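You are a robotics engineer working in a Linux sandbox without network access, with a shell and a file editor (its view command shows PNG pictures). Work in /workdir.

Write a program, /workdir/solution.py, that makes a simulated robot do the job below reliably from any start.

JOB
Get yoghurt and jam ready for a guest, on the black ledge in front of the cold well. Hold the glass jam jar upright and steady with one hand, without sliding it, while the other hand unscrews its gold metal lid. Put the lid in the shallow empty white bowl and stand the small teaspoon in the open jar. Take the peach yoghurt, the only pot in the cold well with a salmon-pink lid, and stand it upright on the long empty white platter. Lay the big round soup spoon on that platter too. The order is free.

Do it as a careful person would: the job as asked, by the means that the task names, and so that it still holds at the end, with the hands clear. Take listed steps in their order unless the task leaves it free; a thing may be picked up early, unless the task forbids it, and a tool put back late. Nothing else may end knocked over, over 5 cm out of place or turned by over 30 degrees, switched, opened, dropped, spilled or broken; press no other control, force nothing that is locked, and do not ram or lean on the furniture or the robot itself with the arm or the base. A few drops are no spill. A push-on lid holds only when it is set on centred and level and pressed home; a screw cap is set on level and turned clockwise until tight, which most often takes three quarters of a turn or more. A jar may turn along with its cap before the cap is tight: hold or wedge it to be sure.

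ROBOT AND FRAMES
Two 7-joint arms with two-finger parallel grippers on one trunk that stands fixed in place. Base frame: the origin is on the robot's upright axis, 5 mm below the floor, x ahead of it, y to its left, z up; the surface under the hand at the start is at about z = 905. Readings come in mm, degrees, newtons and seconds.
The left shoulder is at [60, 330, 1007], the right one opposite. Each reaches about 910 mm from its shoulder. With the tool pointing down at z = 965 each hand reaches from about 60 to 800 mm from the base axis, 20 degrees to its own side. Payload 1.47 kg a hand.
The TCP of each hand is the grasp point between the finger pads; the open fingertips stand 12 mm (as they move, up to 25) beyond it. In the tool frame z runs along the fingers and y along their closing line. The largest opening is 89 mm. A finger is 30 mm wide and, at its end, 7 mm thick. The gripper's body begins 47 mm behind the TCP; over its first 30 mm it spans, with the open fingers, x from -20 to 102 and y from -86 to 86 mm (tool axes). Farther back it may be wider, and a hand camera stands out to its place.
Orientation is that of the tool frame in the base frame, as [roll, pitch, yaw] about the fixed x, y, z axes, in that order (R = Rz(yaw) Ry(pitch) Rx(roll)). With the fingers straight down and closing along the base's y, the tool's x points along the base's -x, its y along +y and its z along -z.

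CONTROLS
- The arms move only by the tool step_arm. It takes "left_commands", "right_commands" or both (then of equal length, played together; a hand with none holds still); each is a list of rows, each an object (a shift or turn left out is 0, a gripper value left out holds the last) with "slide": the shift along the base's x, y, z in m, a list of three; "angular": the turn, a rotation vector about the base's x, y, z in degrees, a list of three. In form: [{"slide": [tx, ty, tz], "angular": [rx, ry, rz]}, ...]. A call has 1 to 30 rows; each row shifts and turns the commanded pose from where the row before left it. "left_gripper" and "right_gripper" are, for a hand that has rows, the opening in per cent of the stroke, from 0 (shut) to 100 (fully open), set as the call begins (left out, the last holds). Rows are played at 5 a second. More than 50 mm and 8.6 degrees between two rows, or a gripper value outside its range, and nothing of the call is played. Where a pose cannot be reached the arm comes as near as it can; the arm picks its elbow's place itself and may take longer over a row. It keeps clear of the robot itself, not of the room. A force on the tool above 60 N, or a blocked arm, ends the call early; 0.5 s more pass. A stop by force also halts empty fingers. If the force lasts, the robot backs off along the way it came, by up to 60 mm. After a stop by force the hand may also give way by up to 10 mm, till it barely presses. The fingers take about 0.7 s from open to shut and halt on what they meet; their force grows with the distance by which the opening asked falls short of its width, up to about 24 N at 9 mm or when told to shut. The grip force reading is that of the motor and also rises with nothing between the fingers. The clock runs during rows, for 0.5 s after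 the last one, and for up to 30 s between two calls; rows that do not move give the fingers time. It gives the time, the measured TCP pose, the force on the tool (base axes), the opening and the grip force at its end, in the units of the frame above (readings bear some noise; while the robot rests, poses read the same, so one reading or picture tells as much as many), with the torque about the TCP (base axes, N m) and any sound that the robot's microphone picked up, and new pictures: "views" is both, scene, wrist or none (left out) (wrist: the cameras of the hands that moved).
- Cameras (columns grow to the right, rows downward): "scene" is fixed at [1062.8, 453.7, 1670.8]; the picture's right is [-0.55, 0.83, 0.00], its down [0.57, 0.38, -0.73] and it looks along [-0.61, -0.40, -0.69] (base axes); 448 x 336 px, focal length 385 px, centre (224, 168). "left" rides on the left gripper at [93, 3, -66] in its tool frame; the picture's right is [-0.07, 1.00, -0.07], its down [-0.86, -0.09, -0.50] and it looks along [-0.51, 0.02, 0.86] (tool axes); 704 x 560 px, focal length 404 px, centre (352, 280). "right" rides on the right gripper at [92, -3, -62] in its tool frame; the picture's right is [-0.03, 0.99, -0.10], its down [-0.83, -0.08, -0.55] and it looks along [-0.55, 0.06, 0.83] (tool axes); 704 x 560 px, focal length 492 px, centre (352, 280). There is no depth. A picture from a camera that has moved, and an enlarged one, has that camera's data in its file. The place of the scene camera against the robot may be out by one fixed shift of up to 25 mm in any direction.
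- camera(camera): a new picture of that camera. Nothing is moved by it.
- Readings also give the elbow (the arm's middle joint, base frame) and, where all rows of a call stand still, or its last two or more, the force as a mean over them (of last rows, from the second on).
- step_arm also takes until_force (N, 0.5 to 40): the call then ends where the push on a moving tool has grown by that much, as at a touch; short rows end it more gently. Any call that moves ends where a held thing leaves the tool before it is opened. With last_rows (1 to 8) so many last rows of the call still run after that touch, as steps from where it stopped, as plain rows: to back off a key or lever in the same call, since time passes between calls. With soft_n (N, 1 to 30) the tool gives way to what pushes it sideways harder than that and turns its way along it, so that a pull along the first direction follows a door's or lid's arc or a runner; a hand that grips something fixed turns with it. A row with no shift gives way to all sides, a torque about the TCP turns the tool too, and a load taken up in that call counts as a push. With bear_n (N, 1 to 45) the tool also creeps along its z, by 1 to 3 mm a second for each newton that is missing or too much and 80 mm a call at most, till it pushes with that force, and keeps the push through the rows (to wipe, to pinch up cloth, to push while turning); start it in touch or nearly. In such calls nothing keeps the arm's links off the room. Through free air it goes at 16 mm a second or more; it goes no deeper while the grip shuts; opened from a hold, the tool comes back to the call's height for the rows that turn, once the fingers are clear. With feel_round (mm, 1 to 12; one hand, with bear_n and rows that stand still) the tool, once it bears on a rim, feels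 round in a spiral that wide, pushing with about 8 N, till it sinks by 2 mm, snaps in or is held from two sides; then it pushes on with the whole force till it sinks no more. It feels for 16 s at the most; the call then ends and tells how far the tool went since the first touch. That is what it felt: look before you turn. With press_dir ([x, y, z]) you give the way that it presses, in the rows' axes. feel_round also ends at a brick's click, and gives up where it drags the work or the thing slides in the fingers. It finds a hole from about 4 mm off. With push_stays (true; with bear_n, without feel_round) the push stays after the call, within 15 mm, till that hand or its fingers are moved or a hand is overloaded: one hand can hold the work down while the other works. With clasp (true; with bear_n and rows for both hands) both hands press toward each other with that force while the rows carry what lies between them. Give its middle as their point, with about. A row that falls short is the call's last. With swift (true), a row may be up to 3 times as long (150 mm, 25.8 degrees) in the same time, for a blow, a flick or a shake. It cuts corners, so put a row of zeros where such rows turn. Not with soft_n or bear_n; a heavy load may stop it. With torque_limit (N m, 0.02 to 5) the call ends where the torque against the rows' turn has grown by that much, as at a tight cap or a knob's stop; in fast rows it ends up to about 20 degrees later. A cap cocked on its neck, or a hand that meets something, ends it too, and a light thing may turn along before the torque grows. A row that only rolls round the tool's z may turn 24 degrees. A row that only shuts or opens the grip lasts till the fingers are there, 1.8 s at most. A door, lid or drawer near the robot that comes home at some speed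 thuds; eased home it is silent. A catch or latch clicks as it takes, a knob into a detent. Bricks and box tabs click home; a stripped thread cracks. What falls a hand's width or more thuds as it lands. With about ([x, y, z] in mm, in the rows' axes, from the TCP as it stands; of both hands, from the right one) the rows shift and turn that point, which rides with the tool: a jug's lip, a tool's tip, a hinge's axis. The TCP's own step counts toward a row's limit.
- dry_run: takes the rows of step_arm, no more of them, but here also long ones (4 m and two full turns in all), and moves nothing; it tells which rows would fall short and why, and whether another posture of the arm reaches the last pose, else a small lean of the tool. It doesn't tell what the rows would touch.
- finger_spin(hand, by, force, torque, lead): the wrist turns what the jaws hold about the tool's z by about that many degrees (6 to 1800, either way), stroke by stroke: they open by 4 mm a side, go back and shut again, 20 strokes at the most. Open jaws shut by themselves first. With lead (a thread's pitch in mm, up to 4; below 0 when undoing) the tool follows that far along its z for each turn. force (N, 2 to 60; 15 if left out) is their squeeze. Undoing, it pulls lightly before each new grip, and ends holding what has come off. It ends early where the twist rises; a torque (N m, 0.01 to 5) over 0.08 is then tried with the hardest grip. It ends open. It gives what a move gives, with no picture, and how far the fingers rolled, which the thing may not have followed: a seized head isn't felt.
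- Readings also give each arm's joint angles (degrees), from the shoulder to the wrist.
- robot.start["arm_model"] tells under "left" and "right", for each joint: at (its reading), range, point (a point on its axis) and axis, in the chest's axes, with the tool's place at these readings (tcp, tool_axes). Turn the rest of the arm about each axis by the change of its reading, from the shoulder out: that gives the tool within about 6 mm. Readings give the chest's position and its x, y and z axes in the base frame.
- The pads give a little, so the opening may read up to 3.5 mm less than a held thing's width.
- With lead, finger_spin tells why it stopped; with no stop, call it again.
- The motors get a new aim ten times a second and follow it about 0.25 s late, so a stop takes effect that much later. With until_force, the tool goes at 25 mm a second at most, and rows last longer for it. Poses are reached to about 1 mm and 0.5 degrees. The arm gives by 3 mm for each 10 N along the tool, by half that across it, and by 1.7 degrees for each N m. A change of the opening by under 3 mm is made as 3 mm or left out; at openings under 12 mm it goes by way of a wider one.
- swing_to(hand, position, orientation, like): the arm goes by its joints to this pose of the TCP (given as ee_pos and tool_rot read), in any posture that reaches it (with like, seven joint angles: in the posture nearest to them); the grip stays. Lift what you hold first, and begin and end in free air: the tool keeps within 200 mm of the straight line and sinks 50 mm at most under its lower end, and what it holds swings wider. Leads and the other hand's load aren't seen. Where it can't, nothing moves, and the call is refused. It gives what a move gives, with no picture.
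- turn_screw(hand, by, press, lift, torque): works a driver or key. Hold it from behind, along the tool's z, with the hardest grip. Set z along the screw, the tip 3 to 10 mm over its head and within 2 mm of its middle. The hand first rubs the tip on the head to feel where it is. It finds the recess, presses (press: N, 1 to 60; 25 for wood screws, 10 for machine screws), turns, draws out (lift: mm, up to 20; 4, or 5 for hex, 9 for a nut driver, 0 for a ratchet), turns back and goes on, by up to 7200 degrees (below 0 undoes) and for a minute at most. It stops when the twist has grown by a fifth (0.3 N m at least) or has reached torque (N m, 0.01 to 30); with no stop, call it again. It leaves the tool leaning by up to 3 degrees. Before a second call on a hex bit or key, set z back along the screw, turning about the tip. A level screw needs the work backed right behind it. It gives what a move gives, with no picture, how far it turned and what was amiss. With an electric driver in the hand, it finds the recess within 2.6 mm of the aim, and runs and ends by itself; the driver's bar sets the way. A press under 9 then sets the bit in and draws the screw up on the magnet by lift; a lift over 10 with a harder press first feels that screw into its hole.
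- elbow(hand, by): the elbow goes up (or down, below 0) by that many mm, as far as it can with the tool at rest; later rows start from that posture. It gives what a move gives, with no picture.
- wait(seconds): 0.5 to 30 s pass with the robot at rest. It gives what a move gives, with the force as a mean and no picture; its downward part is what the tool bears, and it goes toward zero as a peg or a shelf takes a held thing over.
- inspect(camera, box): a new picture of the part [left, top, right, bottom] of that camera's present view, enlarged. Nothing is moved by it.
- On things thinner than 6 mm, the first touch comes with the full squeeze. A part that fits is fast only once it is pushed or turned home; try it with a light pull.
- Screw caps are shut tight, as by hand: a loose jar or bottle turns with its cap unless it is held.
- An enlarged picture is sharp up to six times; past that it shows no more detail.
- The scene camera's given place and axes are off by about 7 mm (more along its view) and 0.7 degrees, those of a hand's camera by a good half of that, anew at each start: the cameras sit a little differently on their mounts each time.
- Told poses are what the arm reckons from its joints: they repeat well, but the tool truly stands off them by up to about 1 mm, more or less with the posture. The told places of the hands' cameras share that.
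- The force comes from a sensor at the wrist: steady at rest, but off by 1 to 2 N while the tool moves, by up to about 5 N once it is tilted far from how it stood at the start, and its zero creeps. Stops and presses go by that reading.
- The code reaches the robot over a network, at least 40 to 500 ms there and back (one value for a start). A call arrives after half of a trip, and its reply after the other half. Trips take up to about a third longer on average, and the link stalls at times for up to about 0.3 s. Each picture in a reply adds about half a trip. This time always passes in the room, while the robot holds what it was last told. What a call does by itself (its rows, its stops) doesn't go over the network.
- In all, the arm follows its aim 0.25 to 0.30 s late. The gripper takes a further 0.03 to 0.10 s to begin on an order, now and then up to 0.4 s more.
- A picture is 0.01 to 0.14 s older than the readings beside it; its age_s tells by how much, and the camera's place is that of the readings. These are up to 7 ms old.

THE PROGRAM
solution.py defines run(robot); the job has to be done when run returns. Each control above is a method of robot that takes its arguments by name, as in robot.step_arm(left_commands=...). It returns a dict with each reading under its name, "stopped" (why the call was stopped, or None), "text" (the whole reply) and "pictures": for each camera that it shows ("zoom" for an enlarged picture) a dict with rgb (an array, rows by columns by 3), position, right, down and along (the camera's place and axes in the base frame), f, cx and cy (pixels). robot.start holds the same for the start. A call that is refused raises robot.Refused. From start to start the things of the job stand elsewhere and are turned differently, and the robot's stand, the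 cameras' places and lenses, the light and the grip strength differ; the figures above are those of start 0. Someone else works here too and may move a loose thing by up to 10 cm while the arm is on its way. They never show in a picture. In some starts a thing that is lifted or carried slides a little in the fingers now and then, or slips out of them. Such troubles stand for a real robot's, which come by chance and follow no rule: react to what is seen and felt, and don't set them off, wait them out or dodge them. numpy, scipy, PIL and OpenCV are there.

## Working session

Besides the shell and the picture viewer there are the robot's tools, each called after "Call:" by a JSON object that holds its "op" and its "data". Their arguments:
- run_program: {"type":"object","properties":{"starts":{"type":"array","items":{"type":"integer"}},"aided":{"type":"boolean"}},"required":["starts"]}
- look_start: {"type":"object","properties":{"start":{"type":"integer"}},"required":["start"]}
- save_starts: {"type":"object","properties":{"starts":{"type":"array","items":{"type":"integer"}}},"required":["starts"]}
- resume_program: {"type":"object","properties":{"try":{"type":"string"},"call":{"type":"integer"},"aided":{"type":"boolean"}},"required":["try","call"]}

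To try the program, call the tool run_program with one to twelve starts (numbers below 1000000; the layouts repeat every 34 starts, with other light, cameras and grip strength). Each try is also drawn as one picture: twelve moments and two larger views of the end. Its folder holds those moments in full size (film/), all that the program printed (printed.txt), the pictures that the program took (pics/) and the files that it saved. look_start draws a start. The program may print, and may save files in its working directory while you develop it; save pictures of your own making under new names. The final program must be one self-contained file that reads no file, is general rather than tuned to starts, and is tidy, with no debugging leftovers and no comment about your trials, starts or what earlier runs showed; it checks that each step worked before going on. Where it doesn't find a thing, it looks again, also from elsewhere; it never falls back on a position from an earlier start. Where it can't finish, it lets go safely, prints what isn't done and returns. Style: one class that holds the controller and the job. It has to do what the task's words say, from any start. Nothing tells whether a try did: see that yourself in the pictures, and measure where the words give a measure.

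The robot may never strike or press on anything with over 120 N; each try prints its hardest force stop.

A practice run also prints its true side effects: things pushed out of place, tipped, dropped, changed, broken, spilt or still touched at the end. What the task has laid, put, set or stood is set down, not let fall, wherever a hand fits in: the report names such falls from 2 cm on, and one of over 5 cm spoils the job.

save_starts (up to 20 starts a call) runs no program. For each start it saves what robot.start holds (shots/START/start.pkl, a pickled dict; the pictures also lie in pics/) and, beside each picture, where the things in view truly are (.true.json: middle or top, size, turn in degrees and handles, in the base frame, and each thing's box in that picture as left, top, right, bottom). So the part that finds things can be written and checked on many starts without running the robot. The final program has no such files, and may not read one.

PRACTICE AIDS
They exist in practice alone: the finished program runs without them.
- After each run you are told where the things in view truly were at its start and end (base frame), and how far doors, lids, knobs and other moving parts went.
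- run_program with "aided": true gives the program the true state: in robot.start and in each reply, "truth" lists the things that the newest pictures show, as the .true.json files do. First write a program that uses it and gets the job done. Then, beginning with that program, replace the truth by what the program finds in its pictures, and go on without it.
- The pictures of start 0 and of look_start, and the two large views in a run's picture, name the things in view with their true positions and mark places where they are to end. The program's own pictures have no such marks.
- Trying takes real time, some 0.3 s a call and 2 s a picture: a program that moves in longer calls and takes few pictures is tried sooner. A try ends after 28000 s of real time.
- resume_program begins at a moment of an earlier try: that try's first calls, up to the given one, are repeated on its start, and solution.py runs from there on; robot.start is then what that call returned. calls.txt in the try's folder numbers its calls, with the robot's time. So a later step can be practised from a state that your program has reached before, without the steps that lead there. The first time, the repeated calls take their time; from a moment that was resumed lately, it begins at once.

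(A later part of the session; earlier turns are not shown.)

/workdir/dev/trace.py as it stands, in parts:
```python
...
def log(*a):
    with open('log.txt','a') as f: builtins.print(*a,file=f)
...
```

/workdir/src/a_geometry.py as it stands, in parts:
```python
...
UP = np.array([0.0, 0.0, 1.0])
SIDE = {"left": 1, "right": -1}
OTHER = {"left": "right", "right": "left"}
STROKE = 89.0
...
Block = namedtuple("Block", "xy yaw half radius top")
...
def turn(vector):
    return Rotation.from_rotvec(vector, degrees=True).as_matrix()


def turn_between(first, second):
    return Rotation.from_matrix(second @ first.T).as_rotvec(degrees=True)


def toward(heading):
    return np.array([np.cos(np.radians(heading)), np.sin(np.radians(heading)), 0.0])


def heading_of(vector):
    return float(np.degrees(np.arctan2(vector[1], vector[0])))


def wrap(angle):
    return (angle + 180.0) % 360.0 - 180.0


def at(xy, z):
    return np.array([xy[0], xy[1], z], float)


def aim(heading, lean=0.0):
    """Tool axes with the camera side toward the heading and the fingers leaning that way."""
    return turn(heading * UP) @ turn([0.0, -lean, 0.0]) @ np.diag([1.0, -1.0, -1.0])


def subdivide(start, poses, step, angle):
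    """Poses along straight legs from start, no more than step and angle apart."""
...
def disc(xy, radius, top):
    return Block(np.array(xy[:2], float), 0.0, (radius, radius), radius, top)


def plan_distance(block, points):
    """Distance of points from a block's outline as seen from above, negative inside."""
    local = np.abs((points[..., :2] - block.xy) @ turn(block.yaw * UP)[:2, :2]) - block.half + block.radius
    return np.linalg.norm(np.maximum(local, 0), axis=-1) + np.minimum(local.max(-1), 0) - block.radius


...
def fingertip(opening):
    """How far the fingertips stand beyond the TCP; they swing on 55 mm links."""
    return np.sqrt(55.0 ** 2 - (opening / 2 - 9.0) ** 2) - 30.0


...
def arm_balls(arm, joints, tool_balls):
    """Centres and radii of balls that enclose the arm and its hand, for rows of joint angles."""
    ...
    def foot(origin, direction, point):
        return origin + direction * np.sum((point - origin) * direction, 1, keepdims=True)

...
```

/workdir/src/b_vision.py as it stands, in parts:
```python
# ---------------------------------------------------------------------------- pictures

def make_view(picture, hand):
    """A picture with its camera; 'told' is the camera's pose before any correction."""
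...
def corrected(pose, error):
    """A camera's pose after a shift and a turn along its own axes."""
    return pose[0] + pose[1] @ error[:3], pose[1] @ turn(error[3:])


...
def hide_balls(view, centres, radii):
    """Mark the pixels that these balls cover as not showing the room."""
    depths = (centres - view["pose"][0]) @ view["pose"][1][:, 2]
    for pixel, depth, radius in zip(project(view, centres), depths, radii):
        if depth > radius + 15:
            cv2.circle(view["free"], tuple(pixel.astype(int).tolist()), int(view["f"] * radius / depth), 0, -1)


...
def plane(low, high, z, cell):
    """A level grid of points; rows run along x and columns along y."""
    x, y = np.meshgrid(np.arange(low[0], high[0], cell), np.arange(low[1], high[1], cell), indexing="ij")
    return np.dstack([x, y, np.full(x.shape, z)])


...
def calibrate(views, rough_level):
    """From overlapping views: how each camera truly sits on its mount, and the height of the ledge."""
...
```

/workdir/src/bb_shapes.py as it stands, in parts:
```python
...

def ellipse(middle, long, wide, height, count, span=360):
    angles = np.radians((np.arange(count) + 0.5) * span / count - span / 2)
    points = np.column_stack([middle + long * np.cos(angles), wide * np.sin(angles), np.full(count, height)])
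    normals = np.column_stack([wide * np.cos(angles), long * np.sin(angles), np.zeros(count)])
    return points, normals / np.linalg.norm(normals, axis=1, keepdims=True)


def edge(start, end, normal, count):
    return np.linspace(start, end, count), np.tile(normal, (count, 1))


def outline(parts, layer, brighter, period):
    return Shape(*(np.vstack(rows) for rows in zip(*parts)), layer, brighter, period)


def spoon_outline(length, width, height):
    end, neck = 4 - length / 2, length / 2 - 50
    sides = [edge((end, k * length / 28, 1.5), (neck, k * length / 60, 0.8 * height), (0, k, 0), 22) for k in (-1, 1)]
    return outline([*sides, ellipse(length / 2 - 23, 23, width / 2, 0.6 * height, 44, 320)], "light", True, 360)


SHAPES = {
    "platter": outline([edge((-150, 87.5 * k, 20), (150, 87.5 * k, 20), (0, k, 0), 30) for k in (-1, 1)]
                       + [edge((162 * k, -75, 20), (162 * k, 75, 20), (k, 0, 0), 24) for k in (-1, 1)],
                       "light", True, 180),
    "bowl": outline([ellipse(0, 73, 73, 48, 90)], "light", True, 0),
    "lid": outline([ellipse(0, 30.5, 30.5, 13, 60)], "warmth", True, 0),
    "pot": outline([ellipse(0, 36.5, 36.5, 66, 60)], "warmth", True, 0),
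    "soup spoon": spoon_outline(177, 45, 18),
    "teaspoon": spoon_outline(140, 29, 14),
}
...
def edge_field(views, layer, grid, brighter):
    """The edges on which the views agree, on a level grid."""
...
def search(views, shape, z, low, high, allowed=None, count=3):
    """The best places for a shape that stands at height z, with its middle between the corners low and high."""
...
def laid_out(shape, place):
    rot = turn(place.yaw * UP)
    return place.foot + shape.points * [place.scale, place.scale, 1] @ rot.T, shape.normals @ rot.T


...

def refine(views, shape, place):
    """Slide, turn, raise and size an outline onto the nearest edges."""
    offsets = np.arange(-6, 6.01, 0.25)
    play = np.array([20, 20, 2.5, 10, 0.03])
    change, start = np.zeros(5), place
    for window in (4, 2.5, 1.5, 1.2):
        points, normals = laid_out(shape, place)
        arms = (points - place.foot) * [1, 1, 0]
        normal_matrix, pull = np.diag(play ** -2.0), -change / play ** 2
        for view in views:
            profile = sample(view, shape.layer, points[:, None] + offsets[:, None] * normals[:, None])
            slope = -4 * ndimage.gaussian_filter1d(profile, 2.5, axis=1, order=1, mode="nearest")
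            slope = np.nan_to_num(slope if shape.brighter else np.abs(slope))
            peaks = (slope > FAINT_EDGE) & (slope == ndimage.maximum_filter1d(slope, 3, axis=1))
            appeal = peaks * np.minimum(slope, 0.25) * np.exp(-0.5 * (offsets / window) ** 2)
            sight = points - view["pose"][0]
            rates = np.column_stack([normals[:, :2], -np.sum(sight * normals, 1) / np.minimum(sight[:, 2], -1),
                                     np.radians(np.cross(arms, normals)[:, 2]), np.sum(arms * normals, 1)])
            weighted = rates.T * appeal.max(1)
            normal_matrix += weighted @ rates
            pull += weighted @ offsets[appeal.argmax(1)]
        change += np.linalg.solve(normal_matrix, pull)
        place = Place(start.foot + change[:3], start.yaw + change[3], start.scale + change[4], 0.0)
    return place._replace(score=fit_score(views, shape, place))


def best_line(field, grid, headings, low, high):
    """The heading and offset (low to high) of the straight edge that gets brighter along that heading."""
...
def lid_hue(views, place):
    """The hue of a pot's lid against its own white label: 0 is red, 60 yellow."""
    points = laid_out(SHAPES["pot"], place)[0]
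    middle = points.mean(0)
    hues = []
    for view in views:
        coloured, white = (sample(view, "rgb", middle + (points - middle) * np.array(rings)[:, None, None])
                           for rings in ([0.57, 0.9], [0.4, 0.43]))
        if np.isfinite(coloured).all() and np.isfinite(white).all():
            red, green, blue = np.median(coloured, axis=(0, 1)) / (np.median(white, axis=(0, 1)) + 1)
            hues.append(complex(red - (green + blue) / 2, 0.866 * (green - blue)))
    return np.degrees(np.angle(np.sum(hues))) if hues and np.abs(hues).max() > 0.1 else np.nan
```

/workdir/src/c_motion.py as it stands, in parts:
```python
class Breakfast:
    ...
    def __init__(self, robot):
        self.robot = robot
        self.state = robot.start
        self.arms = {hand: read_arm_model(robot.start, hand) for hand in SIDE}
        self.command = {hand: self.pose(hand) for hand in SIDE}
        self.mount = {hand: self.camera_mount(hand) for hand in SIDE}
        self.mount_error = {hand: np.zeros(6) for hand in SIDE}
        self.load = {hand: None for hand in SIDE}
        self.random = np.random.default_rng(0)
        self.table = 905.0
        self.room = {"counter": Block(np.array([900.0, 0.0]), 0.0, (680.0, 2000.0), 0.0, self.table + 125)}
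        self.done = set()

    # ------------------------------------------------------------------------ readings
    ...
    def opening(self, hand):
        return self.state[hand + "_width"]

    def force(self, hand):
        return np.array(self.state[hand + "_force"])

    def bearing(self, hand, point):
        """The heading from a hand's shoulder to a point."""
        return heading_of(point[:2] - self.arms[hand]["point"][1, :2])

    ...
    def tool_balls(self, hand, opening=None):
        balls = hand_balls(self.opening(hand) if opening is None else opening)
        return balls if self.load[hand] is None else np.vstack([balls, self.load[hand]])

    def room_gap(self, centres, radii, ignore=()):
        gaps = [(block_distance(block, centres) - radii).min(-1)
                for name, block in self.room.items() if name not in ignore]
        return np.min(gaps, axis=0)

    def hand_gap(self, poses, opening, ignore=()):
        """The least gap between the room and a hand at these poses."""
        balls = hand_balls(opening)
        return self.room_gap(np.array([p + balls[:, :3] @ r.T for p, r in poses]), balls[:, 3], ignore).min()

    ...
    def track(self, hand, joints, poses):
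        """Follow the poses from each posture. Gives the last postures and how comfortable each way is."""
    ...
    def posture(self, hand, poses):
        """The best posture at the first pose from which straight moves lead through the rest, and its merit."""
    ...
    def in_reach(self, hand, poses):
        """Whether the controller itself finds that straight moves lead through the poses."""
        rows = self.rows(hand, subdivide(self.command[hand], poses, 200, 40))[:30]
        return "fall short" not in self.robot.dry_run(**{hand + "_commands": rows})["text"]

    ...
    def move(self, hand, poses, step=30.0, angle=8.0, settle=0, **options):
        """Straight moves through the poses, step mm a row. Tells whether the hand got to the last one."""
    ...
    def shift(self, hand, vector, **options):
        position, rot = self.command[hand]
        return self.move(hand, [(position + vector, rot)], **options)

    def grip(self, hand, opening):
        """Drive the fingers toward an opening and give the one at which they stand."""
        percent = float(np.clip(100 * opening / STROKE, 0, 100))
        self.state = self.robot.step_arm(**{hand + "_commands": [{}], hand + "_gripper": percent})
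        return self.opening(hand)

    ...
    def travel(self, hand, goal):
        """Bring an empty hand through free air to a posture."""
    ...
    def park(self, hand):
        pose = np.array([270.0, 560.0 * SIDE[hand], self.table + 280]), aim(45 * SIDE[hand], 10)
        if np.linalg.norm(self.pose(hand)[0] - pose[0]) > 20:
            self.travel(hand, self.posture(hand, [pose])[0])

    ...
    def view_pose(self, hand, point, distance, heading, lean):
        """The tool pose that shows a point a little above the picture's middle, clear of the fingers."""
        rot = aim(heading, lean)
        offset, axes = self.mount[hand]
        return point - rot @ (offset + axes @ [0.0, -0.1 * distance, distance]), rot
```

```bash
cd /workdir && python3 - <<'E'
s=open('src/bb_shapes.py').read()
s=s.replace('''edge((end, k * length / 28, 1.5), (neck, k * length / 60, 0.8 * height), (0, k, 0), 22)''','''edge((end, k * length / 28, 2.5), (neck, k * length / 60, 0.9 * height), (0, k, 0), 22)''')
s=s.replace("0.6 * height, 44, 320","0.8 * height, 44, 320").replace("ellipse(0, 73, 73, 48, 90)","ellipse(0, 76, 76, 48, 90)")
s=s.replace('''def ellipse(middle, long, wide, height, count, span=360):''','''def ellipse(middle, long, wide, height, count, span=360, facing=1):''')
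s=s.replace("return points, normals / np.linalg.norm(normals, axis=1, keepdims=True)","return points, facing * normals / np.linalg.norm(normals, axis=1, keepdims=True)")
s=s.replace('''outline([ellipse(0, 36.5, 36.5, 66, 60)], "warmth", True, 0),''','''outline([ellipse(0, 36.5, 36.5, 66, 60), ellipse(0, 17.5, 17.5, 66, 40, facing=-1)], "warmth", True, 0),
    "jar": outline([ellipse(0, 28, 28, 102, 60), ellipse(0, 25, 25, 102, 60)], "light", False, 0),''')
s=s.replace('''def refine(views, shape, place):
    """Slide, turn, raise and size an outline onto the nearest edges."""''','''def refine(views, shape, place):
    """Slide and turn an outline onto the nearest edges; with several views, also raise and size it."""''')
s=s.replace("play = np.array([20, 20, 2.5, 10, 0.03])","play = np.array([20, 20, 2.5, 10, 0.03] if len(views) > 1 else [20, 20, 0.01, 10, 0.0001])")
s=s.replace('''points = laid_out(SHAPES["pot"], place)[0]
    middle''','''points = laid_out(SHAPES["pot"], place)[0][:60]
    middle''')
open('src/bb_shapes.py','w').write(s)
s=open('src/c_motion.py').read()
s=s.replace("        self.done = set()\n","        self.places = {}\n")
open('src/c_motion.py','w').write(s)
E
cat > src/d_job.py <<'E'
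    def view(self, hand, picture):
        """A hand's picture, its camera corrected and the robot's own parts masked out."""
        view = make_view(picture, hand)
        view["pose"] = corrected(view["told"], self.mount_error[hand])
        position, rot = self.pose(hand)
        balls = self.tool_balls(hand)
        balls = balls[balls[:, 2] > -70]
        hide_balls(view, position + balls[:, :3] @ rot.T, balls[:, 3] + 7)
        other = OTHER[hand]
        centres, radii = arm_balls(self.arms[other], self.joints(other), self.tool_balls(other))
        hide_balls(view, centres[0], radii + 5)
        return view

    def snapshot(self, hand):
        self.state = self.robot.wait(seconds=0.5)
        return self.view(hand, self.robot.camera(camera=hand)["pictures"][hand])

    def look(self, hand, point, distance, heading, lean):
        """A list with the view of a point from about that direction; empty if the arm can't get there."""
        for more_lean, nearer in ((0, 0), (12, 0), (24, 30)):
            pose = self.view_pose(hand, point, distance - nearer, heading, lean + more_lean)
            if self.hand_gap([pose], STROKE) > 25 and self.travel(hand, self.posture(hand, [pose])[0]):
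                return [self.snapshot(hand)]
        return []

    # ------------------------------------------------------------------------ where things are

    def sweep(self):
        """Views of the whole ledge and of the well."""
        stops = {"left": [(450, 90, -10, 22), (740, 170, -30, 45), (450, 310, -25, 30), (450, 520, 30, 22)],
                 "right": [(450, -110, 10, 22), (740, -200, 30, 45), (740, -340, -15, 35), (450, -330, 25, 30),
                           (450, -540, -30, 22)]}
        views = []
        for hand in SIDE:
            for x, y, heading, lean in stops[hand]:
                views += self.look(hand, np.array([x, y, self.table - 80 * (x > 700)]), 400, heading, lean)
            self.park(hand)
        return views

    def survey(self):
        views = [self.view(hand, self.robot.start["pictures"][hand]) for hand in SIDE]
        self.park("right")
        views += self.sweep()
        self.mount_error, self.table, shared = calibrate(views, self.table)
        for view in views:
            view["pose"] = corrected(view["told"], self.mount_error[view["hand"]])
        log("CAL", self.table, shared, self.mount_error)
        self.find_counter(views)
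        for name in ("platter", "bowl", "soup spoon", "teaspoon"):
            self.note(name, self.find(name, views, self.table))
        self.note_shut_jar(self.find("lid", views, self.table + 92))
        self.find_pots(views)

    def find_counter(self, views):
        grid = plane((200, -600), (1000, 600), self.table, 2)
        field = edge_field(views, "light", grid, True)
        heading, rear = best_line(field, grid, np.arange(-15, 15, 0.25), 480, 720)
        front = -best_line(field, grid, [heading + 180], 240 - rear, 340 - rear)[1]
        behind = grid @ toward(heading) > rear
        well_end = best_line(field * behind, grid, [heading + 90], -560, -200)[1]
        self.room = {
            "ledge": Block(toward(heading)[:2] * (front + rear) / 2, heading, ((rear - front) / 2, 2000), 0, self.table),
            "counter": Block((toward(heading) * (rear + 400) + toward(heading + 90) * (well_end - 800))[:2],
                             heading, (400, 800), 0, self.table + 20),
            "well": Block(toward(heading)[:2] * (rear + 400), heading, (400, 2000), 0, self.table - 45)}
        log("COUNTER", heading, front, rear, well_end)

    def find(self, name, views, z, near=None):
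        """A thing's best place on the ledge in these views, or None."""
        def allowed(points):
            inside = plan_distance(self.room["ledge"], points) < 15
            if name == "teaspoon" and "soup spoon" in self.room:
                inside &= plan_distance(self.room["soup spoon"], points) > 0
            return inside

        low, high = ((200, -720), (720, 720)) if near is None else (near[:2] - 130, near[:2] + 130)
        places = search(views, SHAPES[name], z, low, high, allowed)
        log("FIND", name, [(p.foot.round(1).tolist(), round(p.yaw), round(p.score, 2)) for p in places])
        return places[0] if places and places[0].score > 0.55 else None

    def note(self, name, place):
        if place is None:
            raise RuntimeError(f"the {name} is not to be seen")
        long, wide, corner, height = np.array(BULK[name]) * place.scale
        self.places[name] = place
        self.room[name] = Block(place.foot[:2], place.yaw, (long / 2, wide / 2), corner, place.foot[2] + height)
        log("NOTE", name, place.foot.round(1), round(place.yaw, 1), round(place.scale, 3), round(place.score, 2))

    def note_shut_jar(self, lid):
        self.note("lid", lid)
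        self.note("jar", lid._replace(foot=at(lid.foot, self.table)))

    def find_pots(self, views):
        pots = search(views, SHAPES["pot"], self.table - 130, (550, -600), (1100, 600), count=12)
        pots = [pot for pot in pots if pot.score > 0.45]
        hues = np.nan_to_num([lid_hue(views, pot) for pot in pots], nan=180)
        log("POTS", [(p.foot.round().tolist(), round(p.score, 2), round(h)) for p, h in zip(pots, hues)])
        self.note("pot", pots.pop(np.abs(hues - 13).argmin()))
        for number, pot in enumerate(pots):
            self.room[f"other pot {number}"] = disc(pot.foot, 35.5 * pot.scale, pot.foot[2] + 66)

    def confirm(self, name, view):
        """The thing's place as a close view shows it, or None if it is not where it was."""
        old = self.places[name]
        new = refine([view], SHAPES[name], old)
        log("CONFIRM", name, (new.foot - old.foot).round(1), round(new.yaw - old.yaw, 1), round(new.score, 2))
        return new if new.score > 0.4 and np.linalg.norm(new.foot - old.foot) < 6 else None

    def relocate(self, name, hand):
        old = self.places[name]
        heading = self.bearing(hand, old.foot)
        views = self.look(hand, old.foot, 380, heading - 25, 20) + self.look(hand, old.foot, 360, heading + 25, 40)
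        if name == "pot" and old.foot[2] < self.table - 50:
            self.find_pots(views)
        elif name == "lid" and old.foot[2] > self.table + 50:
            self.note_shut_jar(self.find(name, views, old.foot[2], old.foot))
        else:
            self.note(name, self.find(name, views, self.table, old.foot))

    # ------------------------------------------------------------------------ taking and setting down

    def hands_for(self, *points):
        """The hands, first the one that has the shorter way to the farthest of these points."""
        return sorted(SIDE, key=lambda hand: max(
            np.linalg.norm(point[:2] - self.arms[hand]["point"][1, :2]) for point in points))

    def approach(self, hand, name, grasps, opening):
        """Hover over the best of the grasps (pose, worth), look again, and give that grasp, corrected."""
        self.park(OTHER[hand])
        for _ in range(3):
            options = []
            for pose, worth in sorted(grasps(self.places[name]), key=lambda grasp: -grasp[1]):
                if options and worth + 30 < max(option[0] for option in options):
                    break
                hover = pose[0] - 70 * pose[1][:, 2], pose[1]
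                joints, merit = self.posture(hand, [hover, pose, (pose[0] + 100 * UP, pose[1])])
                if joints is not None:
                    options.append((merit + worth, joints, pose))
            if not options:
                raise RuntimeError(f"the {hand} hand has no way to the {name}")
            merit, joints, (position, rot) = max(options, key=lambda option: option[0])
            log("GRASP", name, hand, merit, position.round(1), heading_of(rot[:, 0]), np.degrees(np.arcsin(rot[2, 0])))
            self.grip(hand, STROKE)
            if not self.travel(hand, joints):
                raise RuntimeError(f"the {hand} hand didn't get to the {name}")
            old, new = self.places[name], self.confirm(name, self.snapshot(hand))
            if new is not None:
                self.note(name, new)
                self.grip(hand, opening)
                twist = turn((new.yaw - old.yaw) * UP * bool(SHAPES[name].period))
                return new.foot + twist @ (position - old.foot), twist @ rot
            self.relocate(name, hand)
        raise RuntimeError(f"the {name} doesn't stay put")

    def reach_in(self, hand, pose, short=0.0):
        """Advance along the fingers until they are short of the pose by that much."""
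        position, rot = pose
        self.move(hand, [(position - 55 * rot[:, 2], rot)], step=10)
        if not self.move(hand, [(position - short * rot[:, 2], rot)], step=5, settle=1, until_force=5):
            raise RuntimeError(f"the {hand} hand met something on its way in")

    def close_on(self, hand, name, least, most):
        width = self.grip(hand, 0)
        if not least < width < most:
            raise RuntimeError(f"the {hand} hand missed the {name}")

    def take_up(self, hand, name):
        """From now on the thing rides with the hand."""
        place, (position, rot) = self.places[name], self.pose(hand)
        balls = load_balls(name) * place.scale
        balls[:, :3] = (place.foot + balls[:, :3] @ turn(place.yaw * UP).T - position) @ rot
        self.load[hand] = balls
        self.held = Held(name, hand, rot.T @ (place.foot - position), rot.T @ turn(place.yaw * UP), self.opening(hand))
        del self.room[name]

    def check_hold(self):
        name, hand, width = self.held.name, self.held.hand, self.held.width
        if self.opening(hand) < 0.5 * width:
            self.places[name] = self.places[name]._replace(foot=at(self.held_place().foot, self.table))
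            self.load[hand] = self.held = None
            raise RuntimeError(f"the {name} slipped out of the {hand} hand")

    def held_place(self):
        position, rot = self.pose(self.held.hand)
        return self.places[self.held.name]._replace(foot=position + rot @ self.held.foot,
                                                    yaw=heading_of(rot @ self.held.axes[:, 0]))

    def pose_for(self, foot, axes):
        """The tool pose that gives the held thing this foot and these axes."""
        rot = axes @ self.held.axes.T
        return foot - rot @ self.held.foot, rot

    def carry_way(self, goal, long_way):
        """Up, across and over the goal, as low as the room allows."""
        hand = self.held.hand
        (p0, r0), (p1, r1) = self.command[hand], goal
        yaw = wrap(heading_of(r1[:, 1]) - heading_of(r0[:, 1]))
        yaw -= 360 * np.sign(yaw) * long_way
        tilt = turn_between(r0, turn(-yaw * UP) @ r1)
        across = [(at(p0 + (p1 - p0) * k, 0), turn(k * yaw * UP) @ turn(k * tilt) @ r0) for k in np.linspace(0, 1, 5)]
        balls = self.tool_balls(hand)
        centres = np.array([p + balls[:, :3] @ r.T for p, r in [across[0], *subdivide(across[0], across[1:], 20, 10)]])
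        z = max(p0[2], p1[2])
        while self.room_gap(centres + z * UP, balls[:, 3]).min() < 22:
            z += 6
        return [(p + z * UP, r) for p, r in across]

    def carry(self, goals):
        """Carry the held thing over the best of the goals (pose, worth); gives its index, or None."""
        hand = self.held.hand
        options = []
        for (index, (goal, worth)), long_way in product(enumerate(goals), (False, True)):
            yaw = abs(wrap(heading_of(goal[1][:, 1]) - heading_of(self.command[hand][1][:, 1])))
            worth -= (360 - yaw if long_way else yaw) / 30
            if (long_way and yaw < 70) or (options and worth + 30 < max(option[0] for option in options)):
                continue
            way = self.carry_way(goal, long_way)
            comfort = self.track(hand, self.joints(hand), [self.command[hand], *way, goal])[1][0]
            if comfort > 0:
                options.append((worth + comfort, index, way))
        for merit, index, way in sorted(options, key=lambda option: -option[0])[:8]:
            if self.in_reach(hand, [*way, goals[index][0]]):
                log("CARRY", merit, index, len(options), way[0][0].round(), way[-1][0].round(), np.degrees(self.track(hand, self.joints(hand), [self.command[hand], *way])[0]).round())
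                arrived = self.move(hand, way[:1], step=8)
                self.check_hold()
                arrived = arrived and self.move(hand, way[1:], step=25, angle=7, settle=1)
                self.check_hold()
                if not arrived:
                    raise RuntimeError(f"the {self.held.name} was stopped on its way")
                return index
        return None

    def set_down(self, pose, wider):
        """Lower the held thing until it rests, let go and back away along the fingers."""
        hand, name = self.held.hand, self.held.name
        position, rot = pose
        self.snapshot(hand)
        self.move(hand, [(at(position, self.command[hand][0][2]), rot)], step=15)
        if self.move(hand, [(position + 8 * UP, rot)], step=5, until_force=4):
            self.move(hand, [(position - 6 * UP, rot)], step=1, until_force=2.5)
        self.check_hold()
        log("SETDOWN", name, self.pose(hand)[0] - position)
        place = self.held_place()
        self.grip(hand, self.opening(hand) + wider)
        self.load[hand] = self.held = None
        self.note(name, place)
        self.shift(hand, -70 * rot[:, 2], step=10)
        self.snapshot(hand)

    # ------------------------------------------------------------------------ the job

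    def take_spoon(self, hand, name, spots, headings):
        def grasps(place):
            poses = [(at(place.foot + spot * place.scale * toward(place.yaw), self.table + fingertip(28) + 0.5),
                      aim(place.yaw + heading)) for spot, heading in product(spots, headings)]
            gaps = [self.hand_gap([pose], 28, (name, "ledge")) for pose in poses]
            return [(pose, 3 * min(gap, 8)) for pose, gap in zip(poses, gaps) if gap > 1]

        position, rot = self.approach(hand, name, grasps, 28)
        self.reach_in(hand, (position, rot), short=4)
        if name == "teaspoon":
            self.move(hand, [(position - 6 * UP, rot)], step=0.7, until_force=3)
            log("TOUCH", self.pose(hand)[0][2] - self.table)
        self.close_on(hand, name, 2.5, 15)
        self.take_up(hand, name)

    def platter_spot(self, along, across):
        """A spot on the platter's floor: along counts toward the robot's right, across toward the robot."""
        platter = self.places["platter"]
        length, width = toward(platter.yaw), toward(platter.yaw + 90)
        shoulder = self.arms["right"]["point"][1] - platter.foot
        return at(platter.foot + along * length * np.sign(length @ shoulder) + across * width * np.sign(width @ shoulder),
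                  self.table + 7)

    def serve_soup_spoon(self):
        if self.held is None:
            hand = self.hands_for(self.places["soup spoon"].foot, self.platter_spot(-35, 0))[0]
            self.take_spoon(hand, "soup spoon", (8, -10, -30), (0, 180))
        yaw = self.places["platter"].yaw
        goals = [(self.pose_for(self.platter_spot(-35, 20), turn((yaw + flip) * UP)), 0) for flip in (0, 180)]
        index = self.carry(goals)
        self.set_down(goals[index][0], 20)

    def plan_jar(self):
        """Which hand holds the jar, its pose and posture, and the other hand's over the lid."""
        jar, lid = self.places["jar"].foot, self.places["lid"].foot
        options = []
        for holder, heading in product(SIDE, range(-180, 180, 15)):
            turner = OTHER[holder]
            if abs(wrap(heading - self.bearing(holder, jar))) > 110:
                continue
            hold = jar + 56 * UP - 6 * toward(heading), aim(heading, 80)
            outside = hold[0] - 75 * hold[1][:, 2], hold[1]
            above = outside[0] + 70 * UP, hold[1]
            gap = self.hand_gap(subdivide(above, [outside, hold], 15, 90), STROKE, ("jar", "lid", "ledge"))
            if gap < 5:
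                continue
            joints, merit = self.posture(holder, [above, outside, hold])
            if joints is None:
                continue
            on_lid = lid + (fingertip(61) + 3) * UP
            strokes = [(on_lid + 45 * UP, aim(heading)), *((on_lid, aim(heading + k)) for k in (0, -40, 40))]
            top_joints, top_merit = self.posture(turner, strokes)
            if top_joints is None:
                continue
            mine, my_radii = arm_balls(self.arms[holder], self.track(holder, joints, [above, outside, hold])[0], np.zeros((0, 4)))
            theirs, their_radii = arm_balls(self.arms[turner], self.track(turner, top_joints, strokes[:2])[0], np.zeros((0, 4)))
            apart = (cdist(mine[0], theirs[0]) - my_radii[:, None] - their_radii).min()
            if apart > 30:
                worth = merit + top_merit + min(gap, 25) + 0.2 * min(apart, 120) + 25 * (turner == "right")
                options.append((worth, holder, heading, joints, top_joints))
        if not options:
            raise RuntimeError("there is no way to hold the jar")
        log("JARPLAN", [(round(o[0]), o[1], o[2]) for o in options])
        return max(options, key=lambda option: option[0])[1:]

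    def open_jar(self):
        for hand in SIDE:
            self.grip(hand, STROKE)
            self.park(hand)
        holder, heading, joints, top_joints = self.plan_jar()
        turner = OTHER[holder]
        if not (self.travel(holder, joints) and self.shift(holder, -70 * UP, step=5, until_force=5)
                and self.travel(turner, top_joints)):
            raise RuntimeError("the hands didn't get to the jar")
        views = [self.snapshot(turner), self.snapshot(holder)]
        self.confirm("lid", views[1])
        lid = self.confirm("lid", views[0])
        if lid is None:
            self.shift(holder, 70 * UP)
            self.park(holder)
            self.relocate("lid", turner)
            raise RuntimeError("the jar was moved")
        lid = self.places["lid"]
        self.reach_in(holder, (self.places["jar"].foot + 56 * UP - 6 * toward(heading), aim(heading, 80)))
        self.close_on(holder, "jar", 62, 80)
        self.move(turner, [(lid.foot + (fingertip(61) + 3) * UP, aim(heading))], step=5, until_force=5)
        self.roll(turner, -40)
        for _ in range(10):
            self.close_on(turner, "lid", 54, 68)
            position, rot = self.command[turner]
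            self.move(turner, [(position, turn(8 * UP) @ rot)], angle=2)
            self.move(turner, [(position + 0.7 * UP, turn(80 * UP) @ rot)], angle=8, settle=2)
            if self.lid_comes_off(turner):
                break
            self.grip(turner, self.opening(turner) + 14)
            self.roll(turner, -80)
        else:
            raise RuntimeError("the lid doesn't come off")
        position = self.pose(turner)[0]
        self.places["lid"] = lid._replace(foot=position - (fingertip(61) + 3) * UP)
        self.take_up(turner, "lid")
        self.move(turner, [(position + 22 * UP, self.command[turner][1])], step=4)
        self.grip(holder, STROKE)
        self.shift(holder, -75 * self.command[holder][1][:, 2], step=10)
        self.shift(holder, 70 * UP)
        self.park(holder)

    def roll(self, hand, angle):
        position, rot = self.command[hand]
        self.move(hand, [(position, turn(angle * UP) @ rot)])

    def lid_comes_off(self, hand):
        position, rot = self.command[hand]
        for rise in (3.5, 7):
            self.move(hand, [(position + rise * UP, rot)], step=1.2, settle=3)
            if self.force(hand)[2] < -2.2:
                self.move(hand, [(position, rot)], step=2)
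                return False
        return True

    def serve_lid(self):
        floor = at(self.places["bowl"].foot, self.table + 12)
        goals = [(self.pose_for(floor, turn(yaw * UP)), 0) for yaw in range(0, 360, 30)]
        self.set_down(goals[self.carry(goals)][0], 6)

    def serve_teaspoon(self):
        jar = self.places["jar"]
        if self.held is None:
            hand = self.hands_for(self.places["teaspoon"].foot, jar.foot)[0]
            self.park(OTHER[hand])
            for view in self.look(hand, jar.foot + 100 * UP, 250, self.bearing(hand, jar.foot), 28):
                self.confirm("jar", view)
            self.take_spoon(hand, "teaspoon", (-54,), (180,))
        goals = []
        for heading in range(0, 360, 15):
            axes = turn(heading * UP) @ turn([0, -78, 0]) @ turn(180 * UP)
            tip = jar.foot + 4 * UP - 15 * toward(heading)
            pose = self.pose_for(tip - axes @ [70, 0, 13], axes)
            gap = self.hand_gap([pose, (pose[0] - 70 * pose[1][:, 2], pose[1])], 50, ("jar",))
            if gap > 10:
                goals.append((pose, 0))
        index = self.carry(goals)
        self.robot.camera(camera="scene")
        self.set_down(goals[index][0], 40)
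        self.room["teaspoon"] = disc(jar.foot, 45, self.table + 145)

    def take_pot(self, hand):
        def grasps(place):
            result = []
            for heading, lean, aside in product(range(-180, 180, 5), (0, 10, 20, 30), (0, -3, -6)):
                if abs(wrap(heading - self.bearing(hand, place.foot))) > 100:
                    continue
                rot = aim(heading, lean)
                pose = place.foot + 66 * UP + 6 * rot[:, 2] + aside * toward(heading), rot
                way = [(pose[0] - back * rot[:, 2], rot) for back in (0, 5, 15, 30)]
                gap = self.hand_gap(way, STROKE, ("pot", "well"))
                if gap > 0:
                    result.append((pose, 6 * min(gap, 7) - 0.5 * lean + 1.5 * aside))
            return sorted(result, key=lambda grasp: -grasp[1])[:60]

        pose = self.approach(hand, "pot", grasps, STROKE)
        log("GAP", self.hand_gap([pose], STROKE, ("pot", "well")))
        self.reach_in(hand, pose)
        self.snapshot(hand)
        self.close_on(hand, "pot", 50, 80)
        self.take_up(hand, "pot")
        self.shift(hand, 75 * UP, step=5)
        self.snapshot(hand)

    def serve_yoghurt(self):
        if self.held is None:
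            self.take_pot(self.hands_for(self.places["pot"].foot)[0])
        goals = [(self.pose_for(self.platter_spot(92, -12), turn(yaw * UP)), 0) for yaw in range(0, 360, 15)]
        self.set_down(goals[self.carry(goals)][0], 30)

    def run(self):
        self.held = None
        self.survey()
        for step in (self.serve_soup_spoon, self.open_jar, self.serve_lid, self.serve_teaspoon, self.serve_yoghurt):
            try:
                step()
            except Exception:
                log("TROUBLE", traceback.format_exc()[-400:])
                for camera in ("scene", "left", "right"):
                    self.robot.camera(camera=camera)
                return
        for hand in SIDE:
            self.park(hand)
E
cat >> src/bb_shapes.py <<'E'
# ---------------------------------------------------------------------------- the bulk of things

# Length, width, corner radius and height.
BULK = {"platter": (326, 176, 10, 22), "bowl": (152, 152, 76, 50), "jar": (72, 72, 36, 103), "lid": (62, 62, 31, 14),
        "pot": (72, 72, 36, 66), "soup spoon": (177, 45, 20, 18), "teaspoon": (140, 29, 14, 14)}
# A thing in a hand: its foot and axes in the tool frame, and the opening at which it was taken.
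Held = namedtuple("Held", "name hand foot axes width")


def load_balls(name):
    """A carried thing as rows of (x, y, z, radius) over its foot."""
    long, wide, _, height = BULK[name]
    if long > wide:
        return np.array([(x, 0, height / 2, height / 2) for x in np.linspace(-0.45, 0.45, 9) * long]
                        + [(long / 2 - 23, k * (wide - height) / 2, height / 2, height / 2) for k in (-1, 1)])
    return np.array([(*((long / 2 - 7) * toward(heading)[:2]), z, 7)
                     for heading in range(0, 360, 30) for z in (7, height - 7)])


E
cat > dev/build.sh <<'E'
cd /workdir; cat src/a_geometry.py src/b_vision.py src/bb_shapes.py src/c_motion.py src/d_job.py dev/trace.py > solution.py; python3 -c "import solution"
E
sh dev/build.sh
```

```text
(no output)
```

Call:
{"op": "run_program", "data": {"starts": [6], "aided": true}}

```text
start 6: the program ran to its end; ended at 85 s after 47 calls; force stops 0; side effects: soup spoon was let fall 3 cm into its place; picture: runs/007_start6/film.png
truly, at the start (base frame, mm): apricot jam jar middle [389.0, -120.0, 951.0], turned -4.0 degrees; lid middle [389.0, -120.0, 1000.0], turned 78.0 degrees; spare bowl top [512.0, -333.0, 905.0], turned 99.0 degrees; teaspoon middle [513.0, -144.0, 907.0], turned -16.0 degrees; jam top [389.0, -120.0, 903.0], turned -4.0 degrees; peach yoghurt pot middle [778.0, -188.0, 802.0], turned -16.0 degrees; spare platter middle [492.0, 245.0, 910.0], turned -88.0 degrees; soup spoon middle [355.0, 191.0, 909.0], turned -84.0 degrees; spare bowl middle [512.0, -333.0, 924.0], turned 99.0 degrees; fridge thermostat middle [327.0, -109.0, 790.0], turned to -25.0 degrees (shut -75.0, open 75.0); fridge switch middle [331.0, -23.0, 792.0], turned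 to 10.0 degrees (shut -10.0, open 10.0); kitchen scale tare button middle [621.0, -421.0, 919.0], slid to -0.0 (shut 0.0, open 2.0)
truly, at the end (base frame, mm): apricot jam jar middle [389.0, -120.0, 951.0], turned -4.0 degrees; lid middle [389.0, -120.0, 1000.0], turned 78.0 degrees; spare bowl top [512.0, -333.0, 905.0], turned 99.0 degrees; teaspoon middle [513.0, -144.0, 907.0], turned -16.0 degrees; jam top [389.0, -120.0, 903.0], turned -4.0 degrees; peach yoghurt pot middle [778.0, -188.0, 802.0], turned -16.0 degrees; spare platter middle [492.0, 245.0, 910.0], turned -88.0 degrees; soup spoon middle [461.0, 285.0, 913.0], turned -92.0 degrees; butter portion middle [680.0, 278.0, 813.0], turned 111.0 degrees; foil lid middle [673.0, 121.0, 825.0], its own corners [[652.0, 139.0, 818.0], [660.0, 95.0, 816.0], [695.0, 103.0, 832.0], [686.0, 145.0, 834.0]], 100% lying open; butter bowl middle [696.0, 237.0, 790.0], turned -88.0 degrees; cream cheese portion middle [677.0, 122.0, 817.0], turned -78.0 degrees; foil lid middle [676.0, 91.0, 831.0], its own corners [[651.0, 89.0, 816.0], [667.0, 73.0, 855.0], [700.0, 93.0, 846.0], [683.0, 108.0, 809.0]], 64% lying open; cream cheese portion middle [679.0, 85.0, 827.0], turned -41.0 degrees; foil lid middle [679.0, 82.0, 811.0], its own corners [[651.0, 75.0, 811.0], [689.0, 58.0, 828.0], [707.0, 89.0, 812.0], [670.0, 105.0, 796.0]], 100% lying open; foil lid middle [658.0, 48.0, 827.0], its own corners [[629.0, 43.0, 829.0], [668.0, 20.0, 836.0], [686.0, 53.0, 825.0], [648.0, 74.0, 819.0]], 100% lying open
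truly, parts that move: fridge thermostat turns from -75 (shut) to 75 (open) degrees: -25 at the start, -25 to -25 on the way, -25 at the end; fridge switch turns from -10 (shut) to 10 (open) degrees: 10 at the start, 10 to 10 on the way, 10 at the end; kitchen scale tare button slides from 0 (shut) to 2 (open) mm: -0 at the start, -0 to -0 on the way, -0 at the end
solution.py:373: RuntimeWarning: invalid value encountered in divide
  unit = slope / np.hypot(np.abs(slope), FAINT_EDGE)
```

```bash
cd /workdir; d=$(ls -d runs/* | tail -1); grep -v -e swing -e snapshot -e "in_reach" -e lid_comes -e roll/ -e open_jar/move $d/log.txt | cut -c1-230 | sed 's/ q \[[^]]*\]//'
```

```text
      TRUE jar [389, -120, 951] -4.0 0 [899.0, 1002.0] 
      TRUE lid [389, -120, 1000] 78.0 0 [993.0, 1007.0] 
      TRUE tea [513, -144, 907] -16.0 0 [899.0, 914.0] [[494.0, -138.0, 906.0]]
      TRUE pot [778, -188, 802] -16.0 0 [769.0, 835.0] 
      TRUE platter [492, 245, 910] -88.0 0 [899.0, 920.0] 
      TRUE soup [355, 191, 909] -84.0 0 [899.0, 918.0] [[352.0, 216.0, 908.0]]
      TRUE bowl [512, -333, 924] 99.0 0 [899.0, 949.0] 
CAL 899.4223977083766 343 {'left': array([-1.96887539,  2.24671485,  3.30093882, -0.37378237, -0.11818581,
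       -0.07404647]), 'right': array([-5.05346645, -3.9816128 , -2.1680627 , -0.26097124, -0.05750173,
       -0.32765263])}
COUNTER 2.25 328 614 -340
FIND platter [([491.6, 244.9, 898.8], 92, 0.99), ([490.2, 280.2, 898.3], 92, 0.59), ([492.7, 213.2, 898.2], 92, 0.5)]
NOTE platter [491.6 244.9 898.8] 92.1 1.009 0.99
FIND bowl [([511.0, -333.4, 898.3], 0, 0.99), ([445.8, 692.7, 899.3], 0, 0.32), ([473.0, -595.4, 899.1], 0, 0.21)]
NOTE bowl [ 511.  -333.4  898.3] 0.0 1.005 0.99
FIND soup spoon [([353.9, 194.8, 898.8], 276, 0.9), ([357.3, 58.8, 899.0], 87, 0.49), ([402.8, 352.2, 904.9], 94, 0.36)]
NOTE soup spoon [353.9 194.8 898.8] 276.1 1.043 0.9
FIND teaspoon [([511.6, -144.1, 898.0], 344, 0.95), ([402.7, 334.7, 903.4], 91, 0.43), ([602.8, -167.6, 898.0], 167, 0.4)]
NOTE teaspoon [ 511.6 -144.1  898. ] 344.1 1.007 0.95
FIND lid [([388.3, -120.8, 991.1], 0, 0.82), ([597.7, 290.4, 990.4], 0, 0.3), ([589.1, 362.7, 990.2], 0, 0.24)]
NOTE lid [ 388.3 -120.8  991.1] -0.0 1.001 0.82
NOTE jar [ 388.3 -120.8  899.4] -0.0 1.001 0.82
POTS [([1003.0, -117.0, 768.0], 0.84, 180), ([927.0, -190.0, 768.0], 0.8, 37), ([852.0, -189.0, 770.0], 0.79, 36), ([779.0, -114.0, 769.0], 0.75, 34), ([929.0, -116.0, 768.0], 0.75, 36), ([778.0, -188.0, 770.0], 0.74, 7), ([854.0,
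NOTE pot [ 778.  -187.9  769.7] -0.0 1.019 0.74
GRASP soup spoon left 51.41045387607037 [354.8 186.5 924.7] -83.85668283148854 0.0
33 take_spoon/approach/grip l 1 {'left_gripper': 100.0} t 64.5 [269.8, 560.1, 1185.3] [-180, -10, 45] F [0.1, 0.3, -0.3] w 88.8 0.1   
CONFIRM soup spoon [-0.1  0.1 -0. ] 0.1 0.87
NOTE soup spoon [353.8 194.9 898.8] 276.2 1.043 0.87
38 take_spoon/approach/grip l 1 {'left_gripper': 31.46067415730337} t 71.9 [354.7, 187.2, 995.0] [180, 0, -84] F [0.2, 0.0, -0.1] w 27.6 0.1   
39 take_spoon/reach_in/move l 2  t 74.0 [355.1, 186.2, 980.2] [180, 0, -84] F [0.4, -0.1, -0.3] w 27.6 0.1   
40 take_spoon/reach_in/move l 12 {'until_force': 5} t 77.2 [354.9, 186.3, 929.1] [180, 0, -84] F [0.3, -0.2, -0.2] w 27.6 0.1   
41 take_spoon/close_on/grip l 1 {'left_gripper': 0.0} t 78.5 [354.9, 186.3, 929.2] [180, 0, -84] F [0.4, -0.2, -0.1] w 7.6 27.9   
CARRY 28.86015387804164 1 2 [355. 187. 979.] [471. 270. 979.] [[ 22. -11. -13. 126.  -3.  65. -77.]]
43 serve_soup_spoon/carry/move l 7  t 81.0 [354.6, 186.4, 979.7] [180, 0, -84] F [0.1, 0.1, -0.8] w 7.6 28.2   
      TRUE soup [354, 191, 959] -84.0 1 [950.0, 969.0] [[352.0, 216.0, 959.0]]
44 serve_soup_spoon/carry/move l 9  t 83.5 [470.9, 270.9, 979.6] [180, 0, -88] F [0.2, 0.2, -0.4] w 0.0 22.7  stopped in row 9 (left hand): the held thing left the tool; the commanded pose is now
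      TRUE soup [461, 285, 913] -92.0 13 [898.0, 928.0] [[461.0, 310.0, 913.0]]
TROUBLE File "solution.py", line 1120, in run
    step()
    ~~~~^^
  File "solution.py", line 969, in serve_soup_spoon
    index = self.carry(goals)
  File "solution.py", line 915, in carry
    self.check_hold()
    ~~~~~~~~~~~~~~~^^
  File "solution.py", line 869, in check_hold
    raise RuntimeError(f"the {name} slipped out of the {hand} hand")
RuntimeError: the soup spoon slipped out of the left hand

45 <module>/run/run camera {'camera': 'scene'} 
46 <module>/run/run camera {'camera': 'left'} 
47 <module>/run/run camera {'camera': 'right'} 
cpu 14.583862536000002
```

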